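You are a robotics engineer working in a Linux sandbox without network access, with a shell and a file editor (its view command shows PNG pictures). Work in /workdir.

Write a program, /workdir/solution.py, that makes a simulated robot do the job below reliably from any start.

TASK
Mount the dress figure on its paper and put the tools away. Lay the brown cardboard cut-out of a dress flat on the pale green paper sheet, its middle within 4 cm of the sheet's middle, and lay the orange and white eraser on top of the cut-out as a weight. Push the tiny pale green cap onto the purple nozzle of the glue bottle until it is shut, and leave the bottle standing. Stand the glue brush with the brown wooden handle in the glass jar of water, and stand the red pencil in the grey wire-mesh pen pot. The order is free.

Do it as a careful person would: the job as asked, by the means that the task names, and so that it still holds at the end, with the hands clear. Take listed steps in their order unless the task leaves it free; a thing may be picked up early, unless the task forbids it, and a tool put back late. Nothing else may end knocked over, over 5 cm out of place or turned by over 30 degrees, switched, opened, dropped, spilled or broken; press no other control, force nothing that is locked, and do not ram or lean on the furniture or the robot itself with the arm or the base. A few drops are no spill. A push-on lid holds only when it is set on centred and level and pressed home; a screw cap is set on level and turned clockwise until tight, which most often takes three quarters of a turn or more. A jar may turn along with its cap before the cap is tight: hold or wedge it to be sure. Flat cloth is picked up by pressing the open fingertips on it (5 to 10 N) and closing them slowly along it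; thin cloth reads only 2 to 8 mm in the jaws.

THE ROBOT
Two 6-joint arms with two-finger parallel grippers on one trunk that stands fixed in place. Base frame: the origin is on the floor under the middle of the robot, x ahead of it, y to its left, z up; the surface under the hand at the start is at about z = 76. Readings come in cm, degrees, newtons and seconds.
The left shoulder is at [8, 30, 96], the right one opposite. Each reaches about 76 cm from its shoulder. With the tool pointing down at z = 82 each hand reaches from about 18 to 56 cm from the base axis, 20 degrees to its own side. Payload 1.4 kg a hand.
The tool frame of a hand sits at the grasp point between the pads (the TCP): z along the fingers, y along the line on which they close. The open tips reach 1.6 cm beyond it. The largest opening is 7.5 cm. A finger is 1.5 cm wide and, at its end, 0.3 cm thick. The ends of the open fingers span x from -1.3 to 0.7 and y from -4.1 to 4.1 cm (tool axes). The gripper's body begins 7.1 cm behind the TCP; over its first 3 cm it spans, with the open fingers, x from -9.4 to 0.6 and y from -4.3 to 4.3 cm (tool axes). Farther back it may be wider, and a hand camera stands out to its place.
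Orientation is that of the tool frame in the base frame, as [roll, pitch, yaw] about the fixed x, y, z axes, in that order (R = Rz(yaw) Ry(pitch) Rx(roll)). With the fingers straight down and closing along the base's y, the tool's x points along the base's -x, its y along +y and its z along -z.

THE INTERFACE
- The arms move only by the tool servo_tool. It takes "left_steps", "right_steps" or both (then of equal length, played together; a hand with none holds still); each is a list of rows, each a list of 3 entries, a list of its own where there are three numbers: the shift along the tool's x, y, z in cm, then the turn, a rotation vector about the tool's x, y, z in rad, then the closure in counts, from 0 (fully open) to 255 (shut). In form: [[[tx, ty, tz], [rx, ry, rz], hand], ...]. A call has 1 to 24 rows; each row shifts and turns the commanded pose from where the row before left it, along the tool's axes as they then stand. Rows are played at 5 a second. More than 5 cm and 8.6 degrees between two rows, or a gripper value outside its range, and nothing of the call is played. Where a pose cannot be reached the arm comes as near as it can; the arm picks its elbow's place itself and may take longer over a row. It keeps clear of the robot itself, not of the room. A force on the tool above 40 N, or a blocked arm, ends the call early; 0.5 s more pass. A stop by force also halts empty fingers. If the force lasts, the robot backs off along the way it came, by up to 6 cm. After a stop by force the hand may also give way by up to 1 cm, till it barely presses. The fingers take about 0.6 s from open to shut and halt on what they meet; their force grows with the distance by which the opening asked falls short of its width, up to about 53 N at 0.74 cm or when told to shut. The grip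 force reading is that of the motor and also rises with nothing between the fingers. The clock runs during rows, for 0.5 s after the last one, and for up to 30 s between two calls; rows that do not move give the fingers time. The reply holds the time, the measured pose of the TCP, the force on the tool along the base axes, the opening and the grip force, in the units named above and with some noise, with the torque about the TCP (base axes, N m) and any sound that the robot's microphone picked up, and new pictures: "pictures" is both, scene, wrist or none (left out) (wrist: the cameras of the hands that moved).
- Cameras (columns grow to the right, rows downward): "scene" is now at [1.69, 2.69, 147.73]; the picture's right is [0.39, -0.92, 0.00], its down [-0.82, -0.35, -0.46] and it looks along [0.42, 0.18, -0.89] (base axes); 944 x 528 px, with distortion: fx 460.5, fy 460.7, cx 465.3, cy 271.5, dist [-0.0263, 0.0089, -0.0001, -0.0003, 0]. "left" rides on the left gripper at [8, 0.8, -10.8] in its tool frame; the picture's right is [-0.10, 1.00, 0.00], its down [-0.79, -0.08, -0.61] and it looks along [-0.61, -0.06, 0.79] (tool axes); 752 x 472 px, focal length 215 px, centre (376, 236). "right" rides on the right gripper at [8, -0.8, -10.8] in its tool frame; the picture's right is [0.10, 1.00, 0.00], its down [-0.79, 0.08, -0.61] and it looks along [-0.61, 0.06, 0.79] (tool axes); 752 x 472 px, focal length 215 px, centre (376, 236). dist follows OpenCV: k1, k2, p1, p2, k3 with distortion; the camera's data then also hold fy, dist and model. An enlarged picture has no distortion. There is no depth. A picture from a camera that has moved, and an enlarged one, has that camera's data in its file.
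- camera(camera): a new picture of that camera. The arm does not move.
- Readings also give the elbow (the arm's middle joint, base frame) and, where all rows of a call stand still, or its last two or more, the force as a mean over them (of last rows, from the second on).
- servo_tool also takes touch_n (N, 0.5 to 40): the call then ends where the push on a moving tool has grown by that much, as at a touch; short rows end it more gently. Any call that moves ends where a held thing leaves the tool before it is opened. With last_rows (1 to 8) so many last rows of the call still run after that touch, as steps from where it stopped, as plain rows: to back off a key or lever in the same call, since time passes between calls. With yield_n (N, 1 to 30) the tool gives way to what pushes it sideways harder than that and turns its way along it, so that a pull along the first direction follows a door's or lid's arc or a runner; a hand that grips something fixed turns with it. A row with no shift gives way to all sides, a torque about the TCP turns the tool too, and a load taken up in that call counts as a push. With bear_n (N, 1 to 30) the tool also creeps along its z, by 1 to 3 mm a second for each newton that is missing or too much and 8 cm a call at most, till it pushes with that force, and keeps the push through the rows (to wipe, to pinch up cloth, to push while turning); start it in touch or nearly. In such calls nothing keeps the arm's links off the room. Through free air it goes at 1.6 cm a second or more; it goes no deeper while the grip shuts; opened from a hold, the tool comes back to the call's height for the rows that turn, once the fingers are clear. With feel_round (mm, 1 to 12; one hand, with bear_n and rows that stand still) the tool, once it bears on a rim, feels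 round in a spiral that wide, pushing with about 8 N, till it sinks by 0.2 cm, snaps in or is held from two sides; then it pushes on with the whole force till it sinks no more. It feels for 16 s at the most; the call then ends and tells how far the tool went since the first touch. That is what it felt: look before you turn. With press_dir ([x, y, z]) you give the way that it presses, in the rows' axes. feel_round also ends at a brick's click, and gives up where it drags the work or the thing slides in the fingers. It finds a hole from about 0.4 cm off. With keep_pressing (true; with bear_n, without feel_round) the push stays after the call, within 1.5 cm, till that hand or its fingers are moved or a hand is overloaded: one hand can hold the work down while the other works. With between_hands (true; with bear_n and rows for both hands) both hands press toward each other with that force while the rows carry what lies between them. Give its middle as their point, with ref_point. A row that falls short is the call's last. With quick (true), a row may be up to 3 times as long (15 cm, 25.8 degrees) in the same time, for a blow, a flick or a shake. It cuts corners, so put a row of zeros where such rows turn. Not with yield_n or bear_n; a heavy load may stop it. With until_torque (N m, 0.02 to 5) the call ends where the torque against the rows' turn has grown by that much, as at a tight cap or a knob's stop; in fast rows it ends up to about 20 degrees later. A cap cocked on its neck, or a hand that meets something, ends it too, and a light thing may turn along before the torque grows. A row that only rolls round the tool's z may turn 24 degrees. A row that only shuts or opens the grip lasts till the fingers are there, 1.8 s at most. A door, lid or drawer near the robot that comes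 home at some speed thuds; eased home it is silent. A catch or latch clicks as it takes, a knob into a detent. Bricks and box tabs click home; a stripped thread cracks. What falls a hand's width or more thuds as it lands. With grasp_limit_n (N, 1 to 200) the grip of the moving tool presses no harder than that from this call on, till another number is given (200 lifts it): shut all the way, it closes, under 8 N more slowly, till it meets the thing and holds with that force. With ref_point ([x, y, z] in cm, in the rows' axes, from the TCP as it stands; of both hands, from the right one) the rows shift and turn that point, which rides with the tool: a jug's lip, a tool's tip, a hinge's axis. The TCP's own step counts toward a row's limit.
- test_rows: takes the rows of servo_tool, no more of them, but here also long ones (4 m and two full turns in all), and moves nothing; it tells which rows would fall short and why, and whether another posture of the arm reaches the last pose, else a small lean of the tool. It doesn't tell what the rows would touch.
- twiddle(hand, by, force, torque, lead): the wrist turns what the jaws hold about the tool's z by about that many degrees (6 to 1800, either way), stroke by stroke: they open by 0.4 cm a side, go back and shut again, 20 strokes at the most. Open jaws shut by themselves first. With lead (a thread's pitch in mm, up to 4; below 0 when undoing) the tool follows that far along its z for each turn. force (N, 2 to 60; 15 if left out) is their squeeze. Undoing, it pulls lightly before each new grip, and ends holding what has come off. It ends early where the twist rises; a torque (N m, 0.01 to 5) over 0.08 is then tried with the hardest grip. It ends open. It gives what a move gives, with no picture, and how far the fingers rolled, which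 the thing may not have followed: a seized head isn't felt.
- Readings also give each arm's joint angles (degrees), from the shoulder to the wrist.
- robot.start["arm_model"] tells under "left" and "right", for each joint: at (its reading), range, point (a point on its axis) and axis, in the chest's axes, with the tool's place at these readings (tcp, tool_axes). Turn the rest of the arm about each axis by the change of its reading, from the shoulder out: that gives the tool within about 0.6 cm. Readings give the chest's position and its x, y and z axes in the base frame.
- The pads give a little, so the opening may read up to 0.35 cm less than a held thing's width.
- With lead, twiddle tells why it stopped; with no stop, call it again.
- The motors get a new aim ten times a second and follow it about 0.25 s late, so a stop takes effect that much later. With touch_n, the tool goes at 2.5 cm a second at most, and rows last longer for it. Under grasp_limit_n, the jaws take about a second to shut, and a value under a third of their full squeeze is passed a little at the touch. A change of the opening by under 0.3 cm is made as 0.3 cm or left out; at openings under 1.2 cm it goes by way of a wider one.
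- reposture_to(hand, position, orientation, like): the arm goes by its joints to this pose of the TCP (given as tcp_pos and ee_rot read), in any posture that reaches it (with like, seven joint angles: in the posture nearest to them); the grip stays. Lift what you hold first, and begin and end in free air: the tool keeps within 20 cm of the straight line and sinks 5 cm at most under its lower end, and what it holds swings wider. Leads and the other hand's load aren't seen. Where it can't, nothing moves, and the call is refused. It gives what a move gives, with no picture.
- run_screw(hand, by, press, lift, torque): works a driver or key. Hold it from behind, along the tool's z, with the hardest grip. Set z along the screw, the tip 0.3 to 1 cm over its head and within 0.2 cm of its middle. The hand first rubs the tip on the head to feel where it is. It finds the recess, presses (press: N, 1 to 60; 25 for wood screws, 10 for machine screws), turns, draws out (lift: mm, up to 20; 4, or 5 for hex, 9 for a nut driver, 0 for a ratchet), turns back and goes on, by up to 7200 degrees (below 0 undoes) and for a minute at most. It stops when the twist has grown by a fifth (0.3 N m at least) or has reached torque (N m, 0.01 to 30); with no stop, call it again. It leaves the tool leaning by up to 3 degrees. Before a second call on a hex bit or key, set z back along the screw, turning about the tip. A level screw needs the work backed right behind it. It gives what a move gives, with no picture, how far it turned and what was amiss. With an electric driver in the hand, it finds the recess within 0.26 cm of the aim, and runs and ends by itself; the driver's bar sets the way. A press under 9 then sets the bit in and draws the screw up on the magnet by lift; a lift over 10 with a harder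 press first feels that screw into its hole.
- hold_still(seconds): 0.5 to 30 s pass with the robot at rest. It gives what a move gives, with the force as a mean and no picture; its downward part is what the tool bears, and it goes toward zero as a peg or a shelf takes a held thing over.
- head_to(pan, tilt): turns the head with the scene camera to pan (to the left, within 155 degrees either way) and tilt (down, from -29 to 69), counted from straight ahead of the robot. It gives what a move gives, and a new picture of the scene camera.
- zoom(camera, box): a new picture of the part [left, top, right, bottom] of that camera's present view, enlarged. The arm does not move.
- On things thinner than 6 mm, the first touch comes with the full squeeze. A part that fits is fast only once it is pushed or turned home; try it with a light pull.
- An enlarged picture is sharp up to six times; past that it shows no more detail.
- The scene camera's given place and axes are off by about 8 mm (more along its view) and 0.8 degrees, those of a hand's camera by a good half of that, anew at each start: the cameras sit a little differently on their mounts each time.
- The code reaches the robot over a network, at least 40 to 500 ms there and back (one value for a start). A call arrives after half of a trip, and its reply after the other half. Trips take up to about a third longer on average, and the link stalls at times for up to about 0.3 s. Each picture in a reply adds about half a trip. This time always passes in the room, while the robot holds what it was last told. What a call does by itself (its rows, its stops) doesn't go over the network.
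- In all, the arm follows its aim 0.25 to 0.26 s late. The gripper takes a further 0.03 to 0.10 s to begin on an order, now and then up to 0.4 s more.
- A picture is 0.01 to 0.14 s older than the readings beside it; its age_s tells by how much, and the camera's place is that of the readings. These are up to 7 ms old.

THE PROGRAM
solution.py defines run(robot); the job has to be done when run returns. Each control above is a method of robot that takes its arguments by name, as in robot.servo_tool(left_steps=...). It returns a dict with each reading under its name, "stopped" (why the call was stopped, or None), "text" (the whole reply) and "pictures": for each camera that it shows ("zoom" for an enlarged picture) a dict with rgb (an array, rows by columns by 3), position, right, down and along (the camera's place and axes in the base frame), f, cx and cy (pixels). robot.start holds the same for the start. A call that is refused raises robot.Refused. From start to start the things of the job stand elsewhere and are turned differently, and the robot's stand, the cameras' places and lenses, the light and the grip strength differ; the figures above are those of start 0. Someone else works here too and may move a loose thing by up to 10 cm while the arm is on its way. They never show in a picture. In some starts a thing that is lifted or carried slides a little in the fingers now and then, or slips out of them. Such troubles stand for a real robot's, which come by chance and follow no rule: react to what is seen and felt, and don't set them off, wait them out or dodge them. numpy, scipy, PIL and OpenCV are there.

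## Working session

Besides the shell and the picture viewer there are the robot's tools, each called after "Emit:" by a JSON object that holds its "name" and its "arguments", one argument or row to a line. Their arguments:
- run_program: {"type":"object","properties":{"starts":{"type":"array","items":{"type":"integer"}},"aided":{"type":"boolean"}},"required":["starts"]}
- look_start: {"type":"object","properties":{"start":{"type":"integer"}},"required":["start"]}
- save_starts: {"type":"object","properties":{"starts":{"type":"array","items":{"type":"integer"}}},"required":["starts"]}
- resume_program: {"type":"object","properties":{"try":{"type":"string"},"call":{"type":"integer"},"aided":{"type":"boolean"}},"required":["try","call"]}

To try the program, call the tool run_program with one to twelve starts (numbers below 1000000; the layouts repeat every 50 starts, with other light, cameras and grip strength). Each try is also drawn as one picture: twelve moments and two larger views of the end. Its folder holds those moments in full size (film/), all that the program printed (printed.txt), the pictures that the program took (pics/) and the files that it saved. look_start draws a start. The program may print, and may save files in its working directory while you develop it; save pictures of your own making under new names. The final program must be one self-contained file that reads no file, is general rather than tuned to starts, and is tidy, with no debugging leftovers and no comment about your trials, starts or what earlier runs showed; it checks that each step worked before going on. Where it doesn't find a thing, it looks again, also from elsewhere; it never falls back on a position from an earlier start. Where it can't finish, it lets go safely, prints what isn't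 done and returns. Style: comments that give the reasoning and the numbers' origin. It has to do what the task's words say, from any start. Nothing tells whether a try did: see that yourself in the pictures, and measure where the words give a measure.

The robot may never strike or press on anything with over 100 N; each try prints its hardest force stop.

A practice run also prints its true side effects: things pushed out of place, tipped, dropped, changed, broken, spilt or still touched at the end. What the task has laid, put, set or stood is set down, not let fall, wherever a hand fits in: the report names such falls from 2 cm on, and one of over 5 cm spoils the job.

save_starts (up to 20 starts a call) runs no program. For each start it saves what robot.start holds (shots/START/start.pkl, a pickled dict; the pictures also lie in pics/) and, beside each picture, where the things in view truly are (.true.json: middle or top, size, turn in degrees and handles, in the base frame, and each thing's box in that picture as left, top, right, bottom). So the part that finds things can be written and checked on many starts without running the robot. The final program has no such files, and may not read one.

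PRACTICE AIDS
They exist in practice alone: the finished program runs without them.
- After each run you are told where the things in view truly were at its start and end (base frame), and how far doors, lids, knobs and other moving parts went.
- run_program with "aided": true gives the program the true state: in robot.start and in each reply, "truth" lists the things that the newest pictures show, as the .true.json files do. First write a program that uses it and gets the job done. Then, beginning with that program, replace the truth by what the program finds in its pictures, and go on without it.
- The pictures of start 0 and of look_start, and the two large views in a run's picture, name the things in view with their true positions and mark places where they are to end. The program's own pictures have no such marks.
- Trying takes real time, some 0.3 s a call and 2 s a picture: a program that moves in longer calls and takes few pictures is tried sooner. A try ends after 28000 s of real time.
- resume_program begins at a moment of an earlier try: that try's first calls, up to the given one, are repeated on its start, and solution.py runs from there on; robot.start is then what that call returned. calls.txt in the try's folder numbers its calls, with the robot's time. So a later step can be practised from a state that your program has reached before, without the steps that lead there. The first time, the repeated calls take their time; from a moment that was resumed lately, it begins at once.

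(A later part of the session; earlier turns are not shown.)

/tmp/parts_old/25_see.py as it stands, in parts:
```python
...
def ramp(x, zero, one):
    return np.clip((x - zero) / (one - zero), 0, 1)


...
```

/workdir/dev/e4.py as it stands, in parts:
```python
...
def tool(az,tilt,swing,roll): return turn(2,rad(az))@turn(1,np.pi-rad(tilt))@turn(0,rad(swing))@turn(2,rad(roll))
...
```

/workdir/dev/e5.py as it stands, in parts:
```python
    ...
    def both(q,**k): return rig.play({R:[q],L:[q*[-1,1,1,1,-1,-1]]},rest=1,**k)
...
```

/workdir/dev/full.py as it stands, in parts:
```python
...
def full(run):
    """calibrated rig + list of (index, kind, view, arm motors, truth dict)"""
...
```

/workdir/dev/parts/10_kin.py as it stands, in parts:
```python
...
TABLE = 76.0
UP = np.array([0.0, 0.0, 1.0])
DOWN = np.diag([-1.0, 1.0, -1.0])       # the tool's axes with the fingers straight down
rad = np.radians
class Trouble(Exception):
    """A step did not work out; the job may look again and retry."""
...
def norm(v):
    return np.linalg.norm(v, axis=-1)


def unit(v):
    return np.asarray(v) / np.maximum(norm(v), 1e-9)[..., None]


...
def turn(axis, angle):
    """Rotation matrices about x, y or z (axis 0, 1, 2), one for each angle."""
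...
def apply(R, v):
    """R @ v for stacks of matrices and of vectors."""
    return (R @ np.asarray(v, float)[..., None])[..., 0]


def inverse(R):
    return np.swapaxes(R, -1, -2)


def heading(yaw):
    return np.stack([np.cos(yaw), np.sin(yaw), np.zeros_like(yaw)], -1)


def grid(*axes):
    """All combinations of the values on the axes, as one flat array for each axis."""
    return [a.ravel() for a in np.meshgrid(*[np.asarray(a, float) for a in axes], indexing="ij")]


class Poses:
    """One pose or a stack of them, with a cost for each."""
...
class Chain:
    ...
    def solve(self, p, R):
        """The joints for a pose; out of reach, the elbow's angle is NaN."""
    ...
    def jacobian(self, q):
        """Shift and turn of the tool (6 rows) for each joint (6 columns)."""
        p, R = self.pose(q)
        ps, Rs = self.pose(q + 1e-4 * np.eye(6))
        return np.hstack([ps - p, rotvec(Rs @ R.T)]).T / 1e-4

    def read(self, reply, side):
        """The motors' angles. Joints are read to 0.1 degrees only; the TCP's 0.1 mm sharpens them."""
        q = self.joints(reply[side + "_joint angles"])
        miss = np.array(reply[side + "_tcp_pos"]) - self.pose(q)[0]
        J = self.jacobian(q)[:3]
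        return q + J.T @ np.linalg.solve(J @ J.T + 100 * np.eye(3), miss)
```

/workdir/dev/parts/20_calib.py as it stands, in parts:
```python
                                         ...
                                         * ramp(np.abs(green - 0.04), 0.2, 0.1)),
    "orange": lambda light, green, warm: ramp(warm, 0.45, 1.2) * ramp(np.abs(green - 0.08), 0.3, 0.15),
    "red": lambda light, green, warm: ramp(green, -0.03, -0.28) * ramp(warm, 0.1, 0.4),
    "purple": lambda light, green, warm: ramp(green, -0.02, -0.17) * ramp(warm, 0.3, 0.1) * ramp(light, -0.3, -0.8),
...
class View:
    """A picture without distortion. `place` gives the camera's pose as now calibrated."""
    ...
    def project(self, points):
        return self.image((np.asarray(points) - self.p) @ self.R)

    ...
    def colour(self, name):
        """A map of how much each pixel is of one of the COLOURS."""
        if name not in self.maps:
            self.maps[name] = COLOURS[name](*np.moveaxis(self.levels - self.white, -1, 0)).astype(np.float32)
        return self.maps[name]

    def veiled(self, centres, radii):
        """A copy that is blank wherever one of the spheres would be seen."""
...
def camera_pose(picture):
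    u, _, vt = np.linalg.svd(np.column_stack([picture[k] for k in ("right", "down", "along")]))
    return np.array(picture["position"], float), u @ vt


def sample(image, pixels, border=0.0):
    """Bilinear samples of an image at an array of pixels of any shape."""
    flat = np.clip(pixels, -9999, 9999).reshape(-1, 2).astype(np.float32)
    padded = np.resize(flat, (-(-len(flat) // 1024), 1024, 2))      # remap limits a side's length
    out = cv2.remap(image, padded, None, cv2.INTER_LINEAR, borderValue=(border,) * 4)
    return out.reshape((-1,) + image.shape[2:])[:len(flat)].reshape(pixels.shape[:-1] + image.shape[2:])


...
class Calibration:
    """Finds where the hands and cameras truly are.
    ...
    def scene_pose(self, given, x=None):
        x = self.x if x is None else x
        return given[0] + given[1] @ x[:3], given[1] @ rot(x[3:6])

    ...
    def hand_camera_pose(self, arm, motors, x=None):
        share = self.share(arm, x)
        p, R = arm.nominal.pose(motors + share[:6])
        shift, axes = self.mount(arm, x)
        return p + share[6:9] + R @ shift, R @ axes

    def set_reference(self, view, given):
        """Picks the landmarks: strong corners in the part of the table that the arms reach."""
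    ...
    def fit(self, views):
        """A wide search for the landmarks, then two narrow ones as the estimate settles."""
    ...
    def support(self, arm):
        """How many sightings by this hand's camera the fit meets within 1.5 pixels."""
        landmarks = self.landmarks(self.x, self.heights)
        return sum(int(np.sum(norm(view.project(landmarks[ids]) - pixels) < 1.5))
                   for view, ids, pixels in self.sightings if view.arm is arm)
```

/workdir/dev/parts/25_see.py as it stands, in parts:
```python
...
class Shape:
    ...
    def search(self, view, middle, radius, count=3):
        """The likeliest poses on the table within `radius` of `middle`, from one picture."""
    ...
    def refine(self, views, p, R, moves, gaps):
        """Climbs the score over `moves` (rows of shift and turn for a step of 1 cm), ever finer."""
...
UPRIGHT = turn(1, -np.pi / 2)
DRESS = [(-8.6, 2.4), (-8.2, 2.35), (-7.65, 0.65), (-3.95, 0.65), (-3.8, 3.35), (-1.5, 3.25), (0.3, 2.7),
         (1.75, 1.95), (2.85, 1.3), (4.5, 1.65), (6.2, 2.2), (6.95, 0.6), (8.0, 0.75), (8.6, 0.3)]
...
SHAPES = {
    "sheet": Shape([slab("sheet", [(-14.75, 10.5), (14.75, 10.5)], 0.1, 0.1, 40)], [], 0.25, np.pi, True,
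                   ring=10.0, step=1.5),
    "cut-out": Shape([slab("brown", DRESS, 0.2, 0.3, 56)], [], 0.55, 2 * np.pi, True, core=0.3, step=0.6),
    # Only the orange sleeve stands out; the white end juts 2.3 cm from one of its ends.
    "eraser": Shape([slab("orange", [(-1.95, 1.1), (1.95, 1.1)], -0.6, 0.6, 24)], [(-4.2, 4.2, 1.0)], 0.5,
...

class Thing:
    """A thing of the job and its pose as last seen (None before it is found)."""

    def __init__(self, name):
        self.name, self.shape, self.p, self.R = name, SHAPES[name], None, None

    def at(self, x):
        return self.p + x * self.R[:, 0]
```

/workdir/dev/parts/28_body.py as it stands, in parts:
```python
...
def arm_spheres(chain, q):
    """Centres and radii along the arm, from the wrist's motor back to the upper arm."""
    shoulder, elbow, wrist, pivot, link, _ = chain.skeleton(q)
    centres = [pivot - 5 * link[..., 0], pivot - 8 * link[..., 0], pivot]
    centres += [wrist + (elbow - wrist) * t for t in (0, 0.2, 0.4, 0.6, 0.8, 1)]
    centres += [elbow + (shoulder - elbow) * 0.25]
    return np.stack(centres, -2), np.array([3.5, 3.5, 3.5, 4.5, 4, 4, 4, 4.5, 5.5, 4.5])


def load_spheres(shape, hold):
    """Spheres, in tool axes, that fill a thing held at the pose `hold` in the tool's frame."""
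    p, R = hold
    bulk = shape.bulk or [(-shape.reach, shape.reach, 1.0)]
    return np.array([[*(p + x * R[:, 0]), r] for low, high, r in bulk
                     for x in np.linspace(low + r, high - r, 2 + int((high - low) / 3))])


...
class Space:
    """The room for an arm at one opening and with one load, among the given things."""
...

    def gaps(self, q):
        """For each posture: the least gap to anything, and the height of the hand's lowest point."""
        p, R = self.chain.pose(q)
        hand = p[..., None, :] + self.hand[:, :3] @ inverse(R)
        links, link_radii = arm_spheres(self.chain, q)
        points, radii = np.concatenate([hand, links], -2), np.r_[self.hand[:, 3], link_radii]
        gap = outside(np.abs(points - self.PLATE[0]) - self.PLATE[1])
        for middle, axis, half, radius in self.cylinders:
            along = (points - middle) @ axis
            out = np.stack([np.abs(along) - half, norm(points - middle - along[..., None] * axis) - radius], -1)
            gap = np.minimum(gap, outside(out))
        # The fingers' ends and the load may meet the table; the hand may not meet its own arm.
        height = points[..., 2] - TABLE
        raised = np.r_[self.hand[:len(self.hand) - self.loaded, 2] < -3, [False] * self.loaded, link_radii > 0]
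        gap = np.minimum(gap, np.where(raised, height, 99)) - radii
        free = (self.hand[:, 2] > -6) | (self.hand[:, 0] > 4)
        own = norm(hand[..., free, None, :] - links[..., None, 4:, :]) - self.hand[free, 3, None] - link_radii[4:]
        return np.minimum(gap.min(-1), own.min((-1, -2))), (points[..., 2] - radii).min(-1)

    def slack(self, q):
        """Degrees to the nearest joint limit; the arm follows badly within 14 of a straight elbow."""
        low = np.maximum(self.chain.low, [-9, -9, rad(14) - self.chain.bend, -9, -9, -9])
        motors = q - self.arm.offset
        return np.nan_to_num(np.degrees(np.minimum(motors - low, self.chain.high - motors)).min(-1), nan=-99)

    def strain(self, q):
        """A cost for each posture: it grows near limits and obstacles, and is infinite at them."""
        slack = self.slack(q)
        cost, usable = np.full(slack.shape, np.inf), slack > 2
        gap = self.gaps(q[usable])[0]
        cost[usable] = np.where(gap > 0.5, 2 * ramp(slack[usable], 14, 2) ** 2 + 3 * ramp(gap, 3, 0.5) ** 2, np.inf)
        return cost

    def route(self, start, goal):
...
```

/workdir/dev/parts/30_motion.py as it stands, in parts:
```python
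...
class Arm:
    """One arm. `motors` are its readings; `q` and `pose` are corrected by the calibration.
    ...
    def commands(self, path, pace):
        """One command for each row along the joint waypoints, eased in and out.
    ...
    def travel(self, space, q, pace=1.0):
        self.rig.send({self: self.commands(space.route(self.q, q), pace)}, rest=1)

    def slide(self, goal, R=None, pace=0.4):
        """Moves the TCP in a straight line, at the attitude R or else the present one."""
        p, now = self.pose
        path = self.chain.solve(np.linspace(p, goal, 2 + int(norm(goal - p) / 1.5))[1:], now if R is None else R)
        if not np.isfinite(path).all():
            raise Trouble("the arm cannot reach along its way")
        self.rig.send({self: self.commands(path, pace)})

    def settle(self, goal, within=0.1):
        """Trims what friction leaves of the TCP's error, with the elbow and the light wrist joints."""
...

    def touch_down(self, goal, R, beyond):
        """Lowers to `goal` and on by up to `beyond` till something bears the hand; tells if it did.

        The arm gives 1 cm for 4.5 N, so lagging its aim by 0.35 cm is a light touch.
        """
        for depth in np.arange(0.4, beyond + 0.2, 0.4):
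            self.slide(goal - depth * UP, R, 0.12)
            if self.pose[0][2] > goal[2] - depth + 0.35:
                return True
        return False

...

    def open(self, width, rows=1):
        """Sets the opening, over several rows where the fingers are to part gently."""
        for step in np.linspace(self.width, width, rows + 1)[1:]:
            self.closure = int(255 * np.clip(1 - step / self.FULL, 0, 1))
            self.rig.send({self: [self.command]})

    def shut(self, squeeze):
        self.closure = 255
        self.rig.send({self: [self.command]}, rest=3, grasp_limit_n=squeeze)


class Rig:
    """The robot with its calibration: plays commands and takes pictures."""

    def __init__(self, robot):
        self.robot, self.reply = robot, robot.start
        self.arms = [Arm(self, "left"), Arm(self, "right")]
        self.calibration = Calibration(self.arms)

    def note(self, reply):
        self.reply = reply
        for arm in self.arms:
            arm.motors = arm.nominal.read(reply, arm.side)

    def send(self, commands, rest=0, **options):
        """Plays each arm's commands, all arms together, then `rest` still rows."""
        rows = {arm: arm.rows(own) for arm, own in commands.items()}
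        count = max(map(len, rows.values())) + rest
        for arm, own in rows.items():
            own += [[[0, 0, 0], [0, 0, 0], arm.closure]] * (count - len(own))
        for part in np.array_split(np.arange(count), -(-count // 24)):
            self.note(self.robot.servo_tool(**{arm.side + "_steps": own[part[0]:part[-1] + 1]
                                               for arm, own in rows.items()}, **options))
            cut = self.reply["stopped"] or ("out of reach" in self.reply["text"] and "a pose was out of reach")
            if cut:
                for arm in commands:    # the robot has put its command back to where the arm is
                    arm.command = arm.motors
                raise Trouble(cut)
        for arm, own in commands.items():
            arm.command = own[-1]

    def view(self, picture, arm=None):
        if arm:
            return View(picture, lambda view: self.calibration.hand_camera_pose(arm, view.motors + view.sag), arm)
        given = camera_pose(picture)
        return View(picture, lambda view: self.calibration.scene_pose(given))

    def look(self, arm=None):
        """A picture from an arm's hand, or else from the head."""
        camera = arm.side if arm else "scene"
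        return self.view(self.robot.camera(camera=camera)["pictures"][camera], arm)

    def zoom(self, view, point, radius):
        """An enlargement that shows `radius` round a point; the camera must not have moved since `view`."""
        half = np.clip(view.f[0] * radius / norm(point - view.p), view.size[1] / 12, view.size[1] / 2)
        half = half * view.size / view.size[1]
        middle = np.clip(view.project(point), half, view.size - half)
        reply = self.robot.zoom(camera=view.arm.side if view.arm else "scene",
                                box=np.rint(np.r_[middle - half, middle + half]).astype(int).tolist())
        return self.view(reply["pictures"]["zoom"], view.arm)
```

```bash
cd /workdir; python3 - <<'E'
def sub(f,a,b):
    s=open(f).read();assert s.count(a)==1,(f,a,s.count(a));open(f,'w').write(s.replace(a,b))
f='dev/parts/20_calib.py'
sub(f,'''    "orange": lambda light, green, warm: ramp(warm, 0.45, 1.2) * ramp(np.abs(green - 0.08), 0.3, 0.15),
''','''    # Glare pales orange to salmon, which is as warm as cardboard but less green.
    "orange": lambda light, green, warm: ramp(green, -0.22, -0.1) * np.maximum(
        ramp(warm, 0.45, 1.2), ramp(warm, 0.1, 0.4) * ramp(green, 0.0, -0.04)),
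''')
f='dev/parts/25_see.py'
s=open(f).read()
s=s[:s.index('class Thing:')]+'''class Thing:
    """A thing of the job and its pose as last seen (None while it is lost)."""

    def __init__(self, name):
        self.name, self.shape, self.p, self.R = name, SHAPES[name], None, None
        self.shown = np.inf             # its score in the head's picture when it was last found
        self.vessel = None              # what it has been stood in

    @property
    def pose(self):
        return Poses(self.p, self.R)

    def at(self, x):
        return self.p + x * self.R[:, 0]

    def score(self, view):
        return self.shape.score(view, self.p, self.R, 0.5)[0]
'''
open(f,'w').write(s)
f='dev/parts/28_body.py'
sub(f,'''    p, R = hold
    bulk''','''    bulk''')
sub(f,"[*(p + x * R[:, 0]), r]","[*(hold.p + x * hold.R[:, 0]), r]")
sub(f,'''    def gaps(self, q):
        """For each posture: the least gap to anything, and the height of the hand's lowest point."""
        p, R = self.chain.pose(q)
        hand = p[..., None, :] + self.hand[:, :3] @ inverse(R)
        links, link_radii = arm_spheres(self.chain, q)
        points, radii = np.concatenate([hand, links], -2), np.r_[self.hand[:, 3], link_radii]
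''','''    def spheres(self, q):
        """Centres and radii: of the hand, of its load, and of the arm."""
        p, R = self.chain.pose(q)
        links, radii = arm_spheres(self.chain, q)
        return np.concatenate([p[..., None, :] + self.hand[:, :3] @ inverse(R), links], -2), np.r_[self.hand[:, 3], radii]

    def gaps(self, q):
        """For each posture: the least gap to anything, and the height of the lowest point."""
        points, radii = self.spheres(q)
        (hand, links), link_radii = np.split(points, [len(self.hand)], -2), radii[len(self.hand):]
''')
sub(f,'''        """A cost for each posture: it grows near limits and obstacles, and is infinite at them."""''',
'''        """A cost for each posture: it grows near limits and obstacles, and is infinite at them.

        A tightly folded arm costs too, as it is too stiff to touch things lightly.
        """''')
sub(f,"        return cost\n","        return cost + 3 * np.nan_to_num(ramp(q[..., 2], rad(128), rad(155))) ** 2\n")
sub(f,'''    centres += [elbow + (shoulder - elbow) * 0.25]
    return np.stack(centres, -2), np.array([3.5, 3.5, 3.5, 4.5, 4, 4, 4, 4.5, 5.5, 4.5])''','''    centres += [elbow + (shoulder - elbow) * 0.25]
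    return np.stack(centres, -2), np.array([3.5, 3.5, 3.5, 4.5, 4, 4, 4, 4.5, 5.5, 4.5])''')

f='dev/parts/30_motion.py'
s=open(f).read()
a=s.index('    def touch_down(');b=s.index('    def open(')
s=s[:a]+'''    def lead(self, force):
        """How far each joint's command must be ahead for the tool to push with a force."""
        return force @ self.chain.jacobian(self.q)[:3] / self.STIFFNESS

    def relax(self):
        self.rig.send({self: list(np.linspace(self.command, self.motors, 4)[1:])})

    def touch_down(self, goal, R, beyond=1.6):
        """Lowers to `goal` and on by up to `beyond` till something bears the hand.

        A step is what 2 N bend the arm by, but no less than friction leaves; lagging by one is a touch.
        """
        step = np.clip(self.chain.jacobian(self.q)[2] @ self.lead(2 * UP), 0.3, 0.4)
        for depth in np.arange(step, beyond + step / 2, step):
            self.slide(goal - depth * UP, R, 0.12)
            if self.pose[0][2] > goal[2] - depth + 0.9 * step:
                return self.relax()

    def push(self, q, force):
        """Presses straight down with `force` from the posture q, then lets up."""
        try:
            self.rig.send({self: list(np.linspace(self.command, q - self.offset + self.lead(-force * UP), 9)[1:])}, rest=2)
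        finally:
            self.relax()

'''+s[b:]
a=s.index('class Rig:')
s=s[:a]+'''class Rig:
    """The robot with its calibration: plays commands and takes pictures."""

    def __init__(self, robot):
        self.robot, self.reply, self.heard = robot, robot.start, []
        self.arms = [Arm(self, "left"), Arm(self, "right")]
        self.calibration = Calibration(self.arms)

    def note(self, reply):
        self.reply = reply
        self.heard.append(reply.get("heard") or "")
        for arm in self.arms:
            arm.motors = arm.nominal.read(reply, arm.side)

    def send(self, commands, rest=0, **options):
        """Plays each arm's commands, all arms together, then `rest` still rows."""
        rows = {arm: arm.rows(own) for arm, own in commands.items()}
        count = max(map(len, rows.values())) + rest
        for arm, own in rows.items():
            own += [[[0, 0, 0], [0, 0, 0], arm.closure]] * (count - len(own))
        for part in np.array_split(np.arange(count), -(-count // 24)):
            steps = {arm.side + "_steps": own[part[0]:part[-1] + 1] for arm, own in rows.items()}
            try:
                self.note(self.robot.servo_tool(**steps, **options))
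            except self.robot.Refused as refusal:
                raise Trouble(refusal) from None
            cut = self.reply["stopped"] or ("out of reach" in self.reply["text"] and "a pose was out of reach")
            if cut:
                for arm in commands:    # the robot has put its command back to where the arm is
                    arm.command = arm.motors
                raise Trouble(cut)
        for arm, own in commands.items():
            arm.command = own[-1]

    def view(self, picture, arm=None, white=None):
        if arm:
            return View(picture, lambda view: self.calibration.hand_camera_pose(arm, view.motors + view.sag), arm, white)
        given = camera_pose(picture)
        return View(picture, lambda view: self.calibration.scene_pose(given), white=white)

    def look(self, arm=None):
        """A picture from an arm's hand, or else from the head."""
        camera = arm.side if arm else "scene"
        return self.view(self.robot.camera(camera=camera)["pictures"][camera], arm)

    def zoom(self, view, point, radius):
        """An enlargement that shows `radius` round a point; the camera must not have moved since `view`."""
        half = np.clip(view.f[0] * radius / norm(point - view.p), view.size[1] / 12, view.size[1] / 2)
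        half = half * view.size / view.size[1]
        middle = np.clip(view.project(point), half, view.size - half)
        reply = self.robot.zoom(camera=view.arm.side if view.arm else "scene",
                                box=np.rint(np.r_[middle - half, middle + half]).astype(int).tolist())
        return self.view(reply["pictures"]["zoom"], view.arm, view.white)
'''
open(f,'w').write(s)
E
cat > dev/parts/35_plan.py <<'E'


# ---------------------------------------------------------------- the steps

HOVER = 4.5                             # the hand looks from this far above a grasp
YAWS = rad(np.arange(0, 360, 10))


def held_at(tool, thing):
    """The thing's pose in the frame of the tool: a hold."""
    return Poses(apply(inverse(tool.R), thing.p - tool.p), inverse(tool.R) @ thing.R, tool.cost)


def tool_at(place, hold):
    """The tool's pose when the thing, held so, is at a place."""
    R = place.R @ inverse(hold.R)
    return Poses(place.p - apply(R, hold.p), R, place.cost + hold.cost)


class Grip:
    """How a thing is pinched off the table.

    The jaws come down at `opening`, shut with `squeeze` newtons and must then read between `widths`.
    The pads pass through the thing `height` above the table, at one of the `stations` (x along the
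    thing, cost), with the tips `lowest` above the table; at 0 they feel for it.
    Tilts are about the line of closing, positive with the camera underneath, and cost 1 at `ease`.
    Rolls lift one finger above the other. Angles are in degrees.
    """

    TILTS = (-20, -10, 0, 10, 20, 30, 40, 48)       # beyond these the hand's body meets the table

    def __init__(self, opening, widths, squeeze, stations, height, lowest, ease, yaws=(0, 180), tilts=TILTS, rolls=(0,)):
        self.opening, self.widths, self.squeeze, self.touches = opening, widths, squeeze, lowest == 0
        k, yaw, tilt, roll = grid(range(len(stations)), rad(yaws), rad(tilts), rad(rolls))
        x, cost = np.array(stations, float)[k.astype(int)].T
        R = turn(2, yaw) @ turn(0, roll) @ turn(1, -tilt) @ DOWN
        # The flat tip, 1.6 cm beyond the TCP, is 1.4 cm wide: a tilt puts its corner lower.
        tip = lowest + 0.68 * np.abs(R[:, 2, 0]) + 1.5 * np.abs(R[:, 2, 1])
        p = np.outer(x, [1, 0, 0]) + height * UP + R[..., 2] * ((tip - height) / R[:, 2, 2] - 1.6)[:, None]
        self.tools = Poses(p, R, cost + (tilt / rad(ease)) ** 2 + (roll / rad(10)) ** 2)


GRIPS = {
    # Across the waist, whose notch centres the figure, and too lightly to buckle the card.
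    SHAPES["cut-out"]: Grip(5.6, (1.9, 4.2), 12, [(2.95, 0)], 0.15, 0, 20),
    SHAPES["eraser"]: Grip(5.0, (0.7, 2.7), 15, [(0, 0)], 0.7, 0.2, 30, rolls=(-10, 0, 10)),
    # The tips stay above the rim, which goes down to the bottle's collar.
    SHAPES["cap"]: Grip(3.6, (0.6, 1.7), 30, [(0, 0)], 1.3, 0.8, 12, range(0, 360, 10), (-10, 0, 15, 30)),
    # So far toward an end that the fingers stay above the vessel's rim.
    SHAPES["pencil"]: Grip(3.2, (0.25, 1.3), 40, [(x * s, cost) for x, cost in ((3.5, 0.3), (5, 0), (6.5, 0.5))
                                                  for s in (-1, 1)], 0.4, 0, 60),
    SHAPES["brush"]: Grip(3.2, (0.25, 1.4), 40, [(-3.5, 0.3), (-5, 0), (-6.5, 0.5)], 0.6, 0, 60),
}


def best_pose(space, tools, rise):
    """The tool poses' costs with the arm's strain added, there and `rise` above."""
    low, high = (space.chain.solve(tools.p + up * UP, tools.R) for up in (0, rise))
    cost = np.where(np.minimum(space.slack(low), space.slack(high)) > 2, tools.cost, np.inf)
    usable = np.isfinite(cost)
    cost[usable] += space.strain(low[usable]) + 0.5 * space.strain(high[usable])
    return cost


class Step:
    """Carrying a thing to a place on, or in, its target."""

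    rise = 4.0                          # the thing comes down to its place from this far above

    def __init__(self, thing, target, things):
        self.thing, self.target = thing, target
        self.others = [other for other in things if other is not thing]

    @property
    def grip(self):
        return GRIPS[self.thing.shape]

    def holds(self):
        shape = self.thing.shape
        return held_at(self.grip.tools, Poses(shape.level * UP, shape.rest))

    def ready(self):
        return self.thing.p is not None and self.target.p is not None

    def release_space(self, arm):
        return Space(arm, self.others, self.grip.opening - 1.5)

    def grasp_costs(self, arm):
        return best_pose(Space(arm, self.others, self.grip.opening), tool_at(self.thing.pose, self.holds()), HOVER)

    def release(self, arm, hold):
        """The best pose of the tool for setting the thing down; the nearer to straight down the better."""
        tools = tool_at(self.places(), Poses(hold.p, hold.R))
        tools.cost += (1 + tools.R[:, 2, 2]) ** 2
        tools.cost = best_pose(self.release_space(arm), tools, self.rise)
        return tools[tools.cost.argmin()]

    def plan(self, arms):
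        """The cheapest way to do the step with one hold: (cost, arm, hold)."""
        holds, best = self.holds(), (np.inf, None, None)
        for arm in arms:
            costs = self.grasp_costs(arm)
            for k in np.argsort(costs):
                if costs[k] >= best[0] - 0.1:
                    break
                cost = costs[k] + self.release(arm, holds[k]).cost
                if cost < best[0]:
                    best = cost, arm, holds[k]
        return best

    def set_down(self, arm, tool):
        """Lowers till the thing is borne, and eases off so that parting fingers drag no paper along."""
        arm.slide(tool.p + 0.8 * UP, tool.R, 0.3)
        arm.touch_down(tool.p, tool.R)
        arm.slide(arm.pose[0] + 0.15 * UP, tool.R, 0.1)

    def way_out(self, tool):
        return 4 * UP


class MountFigure(Step):
    text = "lay the cut-out on the sheet"

    def places(self):
        """The sheet's middle, or up to 2.4 cm off it where the arm needs that."""
        yaw, off, way = grid(YAWS, [0, 1.2, 2.4], rad([-45, 0, 45]))
        return Poses(self.target.p + off[:, None] * heading(way) + 0.05 * UP, turn(2, yaw), (off / 1.5) ** 2)

    def met(self):
        """The task allows 4 cm; the rest is left for the error of measuring."""
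        return norm(self.thing.p - self.target.p) < 3.5


class WeighDown(Step):
    text = "lay the eraser on the cut-out"

    def __init__(self, thing, mounting, things):
        super().__init__(thing, mounting.thing, things)
        self.mounting = mounting

    def ready(self):
        return super().ready() and self.mounting.ready() and self.mounting.met()

    def places(self):
        """On the skirt, the figure's broadest part, and best along the figure."""
        yaw, x = grid(YAWS, [-0.9, -2.0, 0.2])
        p = self.target.p + np.outer(x, self.target.R[:, 0]) + 0.9 * UP
        return Poses(p, turn(2, yaw) @ self.target.R, 0.7 * np.sin(yaw) ** 2 + 0.5 * np.abs(x + 0.9))

    def met(self):
        """The sleeve's middle is 1.2 cm from the eraser's own; the card must bear both."""
        x, y, _ = (self.thing.p - self.target.p) @ self.target.R
        return abs(y) < np.interp(x, *np.transpose(DRESS), 0, 0) - 0.8


class CapBottle(Step):
    text = "push the cap onto the bottle"
    rise = 3.5
    SEAT, TIP = 10.9, 12.8              # the heights of the shut cap's rim and of the nozzle's tip

    def __init__(self, thing, target, things):
        super().__init__(thing, target, things)
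        self.snapped = False

    def release_space(self, arm):
        """The fingers are meant to come right up to the nozzle."""
        space = super().release_space(arm)
        space.cylinders = [c for c in space.cylinders if norm(c[0] - self.target.at(self.SEAT)) > 2]
        return space

    def places(self):
        return Poses(np.tile(self.target.at(self.SEAT), (len(YAWS), 1)), turn(2, YAWS) @ UPRIGHT)

    def set_down(self, arm, tool):
        """Threads the cap over the tip, then pushes along the bottle's axis till it snaps."""
        tip = self.TIP - self.SEAT
        arm.slide(tool.p + (tip + 0.7) * UP, tool.R, 0.2)
        arm.settle(tool.p + (tip + 0.7) * UP)
        arm.rig.heard.clear()
        arm.slide(tool.p + (tip - 1.1) * UP, tool.R, 0.08)
        if arm.pose[0][2] > tool.p[2] + tip - 0.4:
            raise Trouble("the cap has met the nozzle's tip")
        arm.slide(tool.p - 0.2 * UP, tool.R, 0.08)
        for force in (20, 26, 32):      # push fits take up to 30 N
            arm.push(arm.chain.solve(tool.p, tool.R), force)
            self.snapped = any("snap" in sound for sound in arm.rig.heard)
            if self.snapped:
                self.thing.fast = True
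                return
            # Let go for a moment, a cocked cap settles level on the nozzle.
            arm.open(2.4)
            arm.shut(self.grip.squeeze)
        raise Trouble("the cap did not snap shut")

    def met(self):
        return self.snapped


class StandIn(Step):
    """Stands a stick in a vessel, its +x end down (the brush's bristles)."""

    def __init__(self, thing, target, things):
        super().__init__(thing, target, things)
        self.text = f"stand the {thing.name} in the {target.name}"
        self.depth = target.shape.bulk[0][1]
        self.rise = self.depth + 2.0

    def places(self):
        """The lower end just above the bottom; a lean keeps the shaft and that end equally far from the wall."""
        flips = np.arange(0, 6, self.thing.shape.symmetry)
        yaw, lean, side, flip = grid(YAWS, rad([-18, 0, 10, 18]), rad([-15, 0, 15]), flips)
        down = turn(2, yaw) @ turn(0, side) @ turn(1, np.pi / 2 - lean)
        axis = down[..., 0]
        foot = self.target.p + 1.0 * UP - axis * [1, 1, 0] / axis[:, 2:] * (self.depth - 1) / 2
        slant = np.arccos(-axis[:, 2])
        return Poses(foot - self.thing.shape.bulk[0][1] * axis, down @ turn(2, flip), ((slant - rad(15)) / rad(15)) ** 2)

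    def set_down(self, arm, tool):
        super().set_down(arm, tool)
        self.thing.vessel = self.target

    def way_out(self, tool):
        return UP - 4 * tool.R[:, 2]

    def met(self):
        return abs(self.thing.R[2, 0]) > 0.7 and norm((self.thing.p - self.target.p)[:2]) < 5


class SetAside(Step):
    """Puts a step's thing on bare table, best where and how that step is easy with a new hold."""

    def __init__(self, step, arms, room):
        super().__init__(step.thing, None, step.others)
        shape, holds = step.thing.shape, step.holds()
        x, y, yaw = grid(np.arange(26, 55, 4), np.arange(-40, 41, 4), YAWS[::3])
        p = np.column_stack([x, y, np.full(len(x), TABLE + shape.level)])
        width = np.min([room(p + s * shape.reach * heading(yaw)) for s in np.linspace(-1, 1, 5)], 0)
        spots = Poses(p, turn(2, yaw) @ shape.rest)[width >= min(4.0, np.sort(width)[-50])]
        onward = np.full(len(spots.p), 20.0)
        for arm in arms if step.target.p is not None else []:
            later = np.array([step.release(arm, holds[k]).cost for k in range(len(holds.p))])
            for k in np.argsort(later + holds.cost)[:4]:
                cost = best_pose(Space(arm, self.others, self.grip.opening), tool_at(spots, holds[k]), HOVER)
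                onward = np.minimum(onward, cost + later[k])
        spots.cost = onward
        self.spots = spots[np.argsort(onward)[:400]]

    def places(self):
        return self.spots


def plan_drag(step, arms, room):
    """The best way to draw a flat thing 9 cm nearer under the shut fingertips: (cost, arm, hold, shift).

    Pressing from any side, the tips reach farther than a pinch, which must lie across the thing.
    """
    thing, best = step.thing, (np.inf, None, None, None)
    yaw, tilt, spin = grid(YAWS, rad([20, 35, 50, 60]), rad([-90, 0, 90]))
    R = turn(2, yaw) @ turn(1, np.pi - tilt) @ turn(2, spin)
    corner = np.column_stack([-np.tanh(10 * R[:, 2, :2]) * [0.68, 0.3], np.full(len(R), 1.6)])
    tools = Poses(thing.p + thing.shape.cores[0] - apply(R, corner), R, (tilt / rad(60)) ** 2)
    for arm in arms:
        space = Space(arm, step.others, 0.0)
        start = best_pose(space, tools, HOVER)
        for angle in rad([-50, -25, 0, 25, 50]):
            way = turn(2, angle) @ unit((arm.chain.base - thing.p) * [1, 1, 0])
            clear = room(thing.p + np.outer(thing.shape.reach + np.arange(4, 11), way)).min()
            cost = start + angle**2 + 6 * ramp(clear, 4, 0) + sum(
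                best_pose(space, Poses(tools.p + far * way, R), HOVER) / 2 for far in (4.5, 9))
            if cost.min() < best[0]:
                best = cost.min(), arm, held_at(tools[cost.argmin()], thing), 9 * way
    return best
E
cat > dev/parts/40_scout.py <<'E'


# ---------------------------------------------------------------- keeping track of the things

def best_fit(shape, views, guesses):
    """Fits each guess (p, R, moves) to the three views that show it best: (score, p, R) of the winner."""
    fits = [(0.0, None, None)]
    for p, R, moves in guesses:
        clear = sorted(views, key=lambda view: -shape.score(view, p, R, shape.step)[0])[:3]
        p, R = shape.refine(clear, p, R, moves, [shape.step])
        fits.append((np.mean([shape.score(view, p, R, shape.step) for view in clear]), p, R, clear, moves))
    score, p, R, *rest = max(fits, key=lambda fit: fit[0])
    return (score, *shape.refine(rest[0], p, R, rest[1], [shape.step / 2, shape.step / 4])) if rest else fits[0]


def leanings(stick, views):
    """Guesses for a stick in its vessel: one end on the bottom, the shaft against the rim."""
    shape, (_, depth, radius) = stick.shape, stick.vessel.shape.bulk[0]
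    yaw, back, side = grid(YAWS, [0.5, 1.5, radius - 0.8], [-1.5, 0, 1.5])
    foot = apply(turn(2, yaw), np.column_stack([-back, side, np.full(len(yaw), 0.5)]))
    down = unit(foot - (radius - 0.8) * heading(yaw) - depth * UP)
    across = unit(np.cross(UP, down))
    p, R = stick.vessel.p + foot - shape.bulk[0][1] * down, np.stack([down, across, np.cross(down, across)], -1)
    scores = sum(shape.score(view, p, R, shape.step) for view in views)
    return [(p[k], R[k], np.diag([0.3, 0.3, 0, 0.03, 0.03, 0])[[0, 1, 3, 4]]) for k in np.argsort(-scores)[:2]]


class Scout:
    """Looks for the things, and looks again before and after they are handled."""

    # Postures of the right arm, in degrees; the left one mirrors them. Those of the sweep show
    # the table from many sides and turn each joint widely, which the calibration needs.
    RAISED, PARKED = rad([0, 24, 78, 76, 0, 0]), rad([-75, 18, 81, 81, 0, 0])
    SWEEP = rad([[35, 5, 100, 62, 40, 30], [-15, 8, 108, 80, -35, 50], [32, -5, 112, 64, 20, -85],
                 [5, 25, 85, 25, -30, -40], [-5, 50, 30, 80, 5, -70]])
    AREA = np.array([40.0, 0.0]), 62.0      # a circle round all that the arms reach
    MOVED = 13.0                            # a loose thing may be moved by 10 cm

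    def __init__(self, rig, things):
        self.rig, self.things = rig, things
        self.scene, self.sweeps = None, 0

    def posture(self, arm, q):
        return q * ([-1, 1, 1, 1, -1, -1] if arm.side == "left" else 1) + arm.offset

    def park(self):
        """Swings the empty arms out to their sides, clear of each other and of the head's view."""
        for arm in self.rig.arms:
            q = self.posture(arm, self.PARKED)
            if np.abs(arm.q - q).max() > rad(5):
                arm.travel(Space(arm, self.things, arm.width), q)

    def sweep(self):
        """Pictures from both hands, taken from farther out each time; it ends with the arms parked."""
        rig, views = self.rig, []

        def go(q):
            rig.send({arm: arm.commands(self.posture(arm, q), 1.0) for arm in rig.arms}, rest=1)

        outward = rad([-12, 0, 0, 0, 0, 0]) * (self.sweeps % 3)
        self.sweeps += 1
        go(self.RAISED)
        for q in self.SWEEP:
            go(q + outward)
            views += [rig.look(arm) for arm in rig.arms]
        go(self.PARKED)
        return views

    def calibrate(self):
        """Fits arms and cameras to each other, and returns the pictures that it took for that."""
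        rig, views = self.rig, []
        for _ in range(3):
            views += self.sweep()
            picture = rig.robot.head_to(pan=0, tilt=58)["pictures"]["scene"]
            scene = rig.view(picture)
            rig.calibration.set_reference(scene, camera_pose(picture))
            rig.calibration.fit(views)
            if min(rig.calibration.support(arm) for arm in rig.arms) >= 30:     # twice the unknowns of an arm
                self.scene = scene
                return views
        raise Trouble("the cameras' pictures do not agree")

    def review(self):
        """Brings all poses up to date: by the head where that will do, else with the hands' cameras too."""
        views = []
        if self.scene is None:
            views = self.calibrate()
        else:
            self.park()
            self.scene = self.rig.look()
        for thing in self.things:
            if thing.p is not None and thing.score(self.scene) < thing.shown - 0.12 and not self.refind(thing, self.scene):
                thing.p = None
        for _ in range(2):
            lost = [thing for thing in self.things if thing.p is None]
            if lost:
                views = [self.scene] + (views or self.sweep())
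                for thing in lost:
                    any(self.spot(thing, views, self.guesses(thing, sources, *self.AREA))
                        for sources in (views[:1], views[1:]))
                views = []
        for thing in self.things:
            if thing.p is not None:
                thing.shown = thing.score(self.scene)

    def guesses(self, thing, views, middle, radius):
        """Likely poses from the views, but for those that another thing stands on."""
        taken = [other for other in self.things if other is not thing and other.p is not None
                 and other.shape.rest is thing.shape.rest is UPRIGHT]
        found = [(p, R, thing.shape.slides) for view in views for p, R in thing.shape.search(view, middle, radius)
                 if all(norm(p - other.p) > 0.8 * (thing.shape.reach + other.shape.reach) for other in taken)]
        return found + (leanings(thing, views) if thing.vessel and thing.vessel.p is not None else [])

    def spot(self, thing, views, guesses):
        """Takes over the best guess if it is a clear sighting; less will do where the thing is expected."""
        score, p, R = best_fit(thing.shape, views, guesses)
        expected = p is not None and (thing.p is not None and norm(p - thing.p) < 1.2
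                                      or thing.vessel and abs(R[2, 0]) > 0.7)
        if score < thing.shape.sure * (0.65 if expected else 1.0):
            return False
        thing.p, thing.R = p, R
        return True

    def refind(self, thing, view):
        """Looks for a thing at and round its last place; tells if it is seen."""
        known = [] if thing.vessel else [(thing.p, thing.R, thing.shape.slides)]
        return self.spot(thing, [view], known + self.guesses(thing, [view], thing.p, self.MOVED))

    def past(self, arm, view):
        """A picture of the head's without the part that the arm covers now."""
        centres, radii = Space(arm, [], arm.width).spheres(arm.q)
        return view.veiled(centres, radii + 1.0)

    def measure(self, thing, arm):
        """With the hand above a thing: measures it anew, or at least makes sure that it has stayed.

        Glass and mesh are too like shadows and the hand itself to be left to the hand's camera.
        """
        if thing.shape.edges[0].colour != "grey" and thing.shape.bulk + [thing.name != "sheet"]:
            view = self.rig.look(arm)
            if self.refind(thing, view):
                if thing.shape.reach < 3:
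                    middle = thing.p + thing.shape.cores[0]
                    self.spot(thing, [self.rig.zoom(view, middle, 4)], [(thing.p, thing.R, thing.shape.slides)])
                return True
        before, now = (thing.score(self.past(arm, view)) for view in (self.scene, self.rig.look()))
        return before > 0.15 and now > 0.7 * before

    def room(self):
        """A function that tells how far points are from anything but bare table, in the head's last picture."""
        x, y = np.meshgrid(np.arange(0, 100, 0.5), np.arange(-80, 80, 0.5))
        bare = sample(self.scene.colour("bare"), self.scene.project(np.stack([x, y, 0 * x + TABLE], -1))) > 0.5
        distance = np.float32(0.5 * ndimage.distance_transform_edt(bare))
        return lambda points: sample(distance, 2 * (points[..., :2] + [0, 80]))
E
```

```text
(no output)
```

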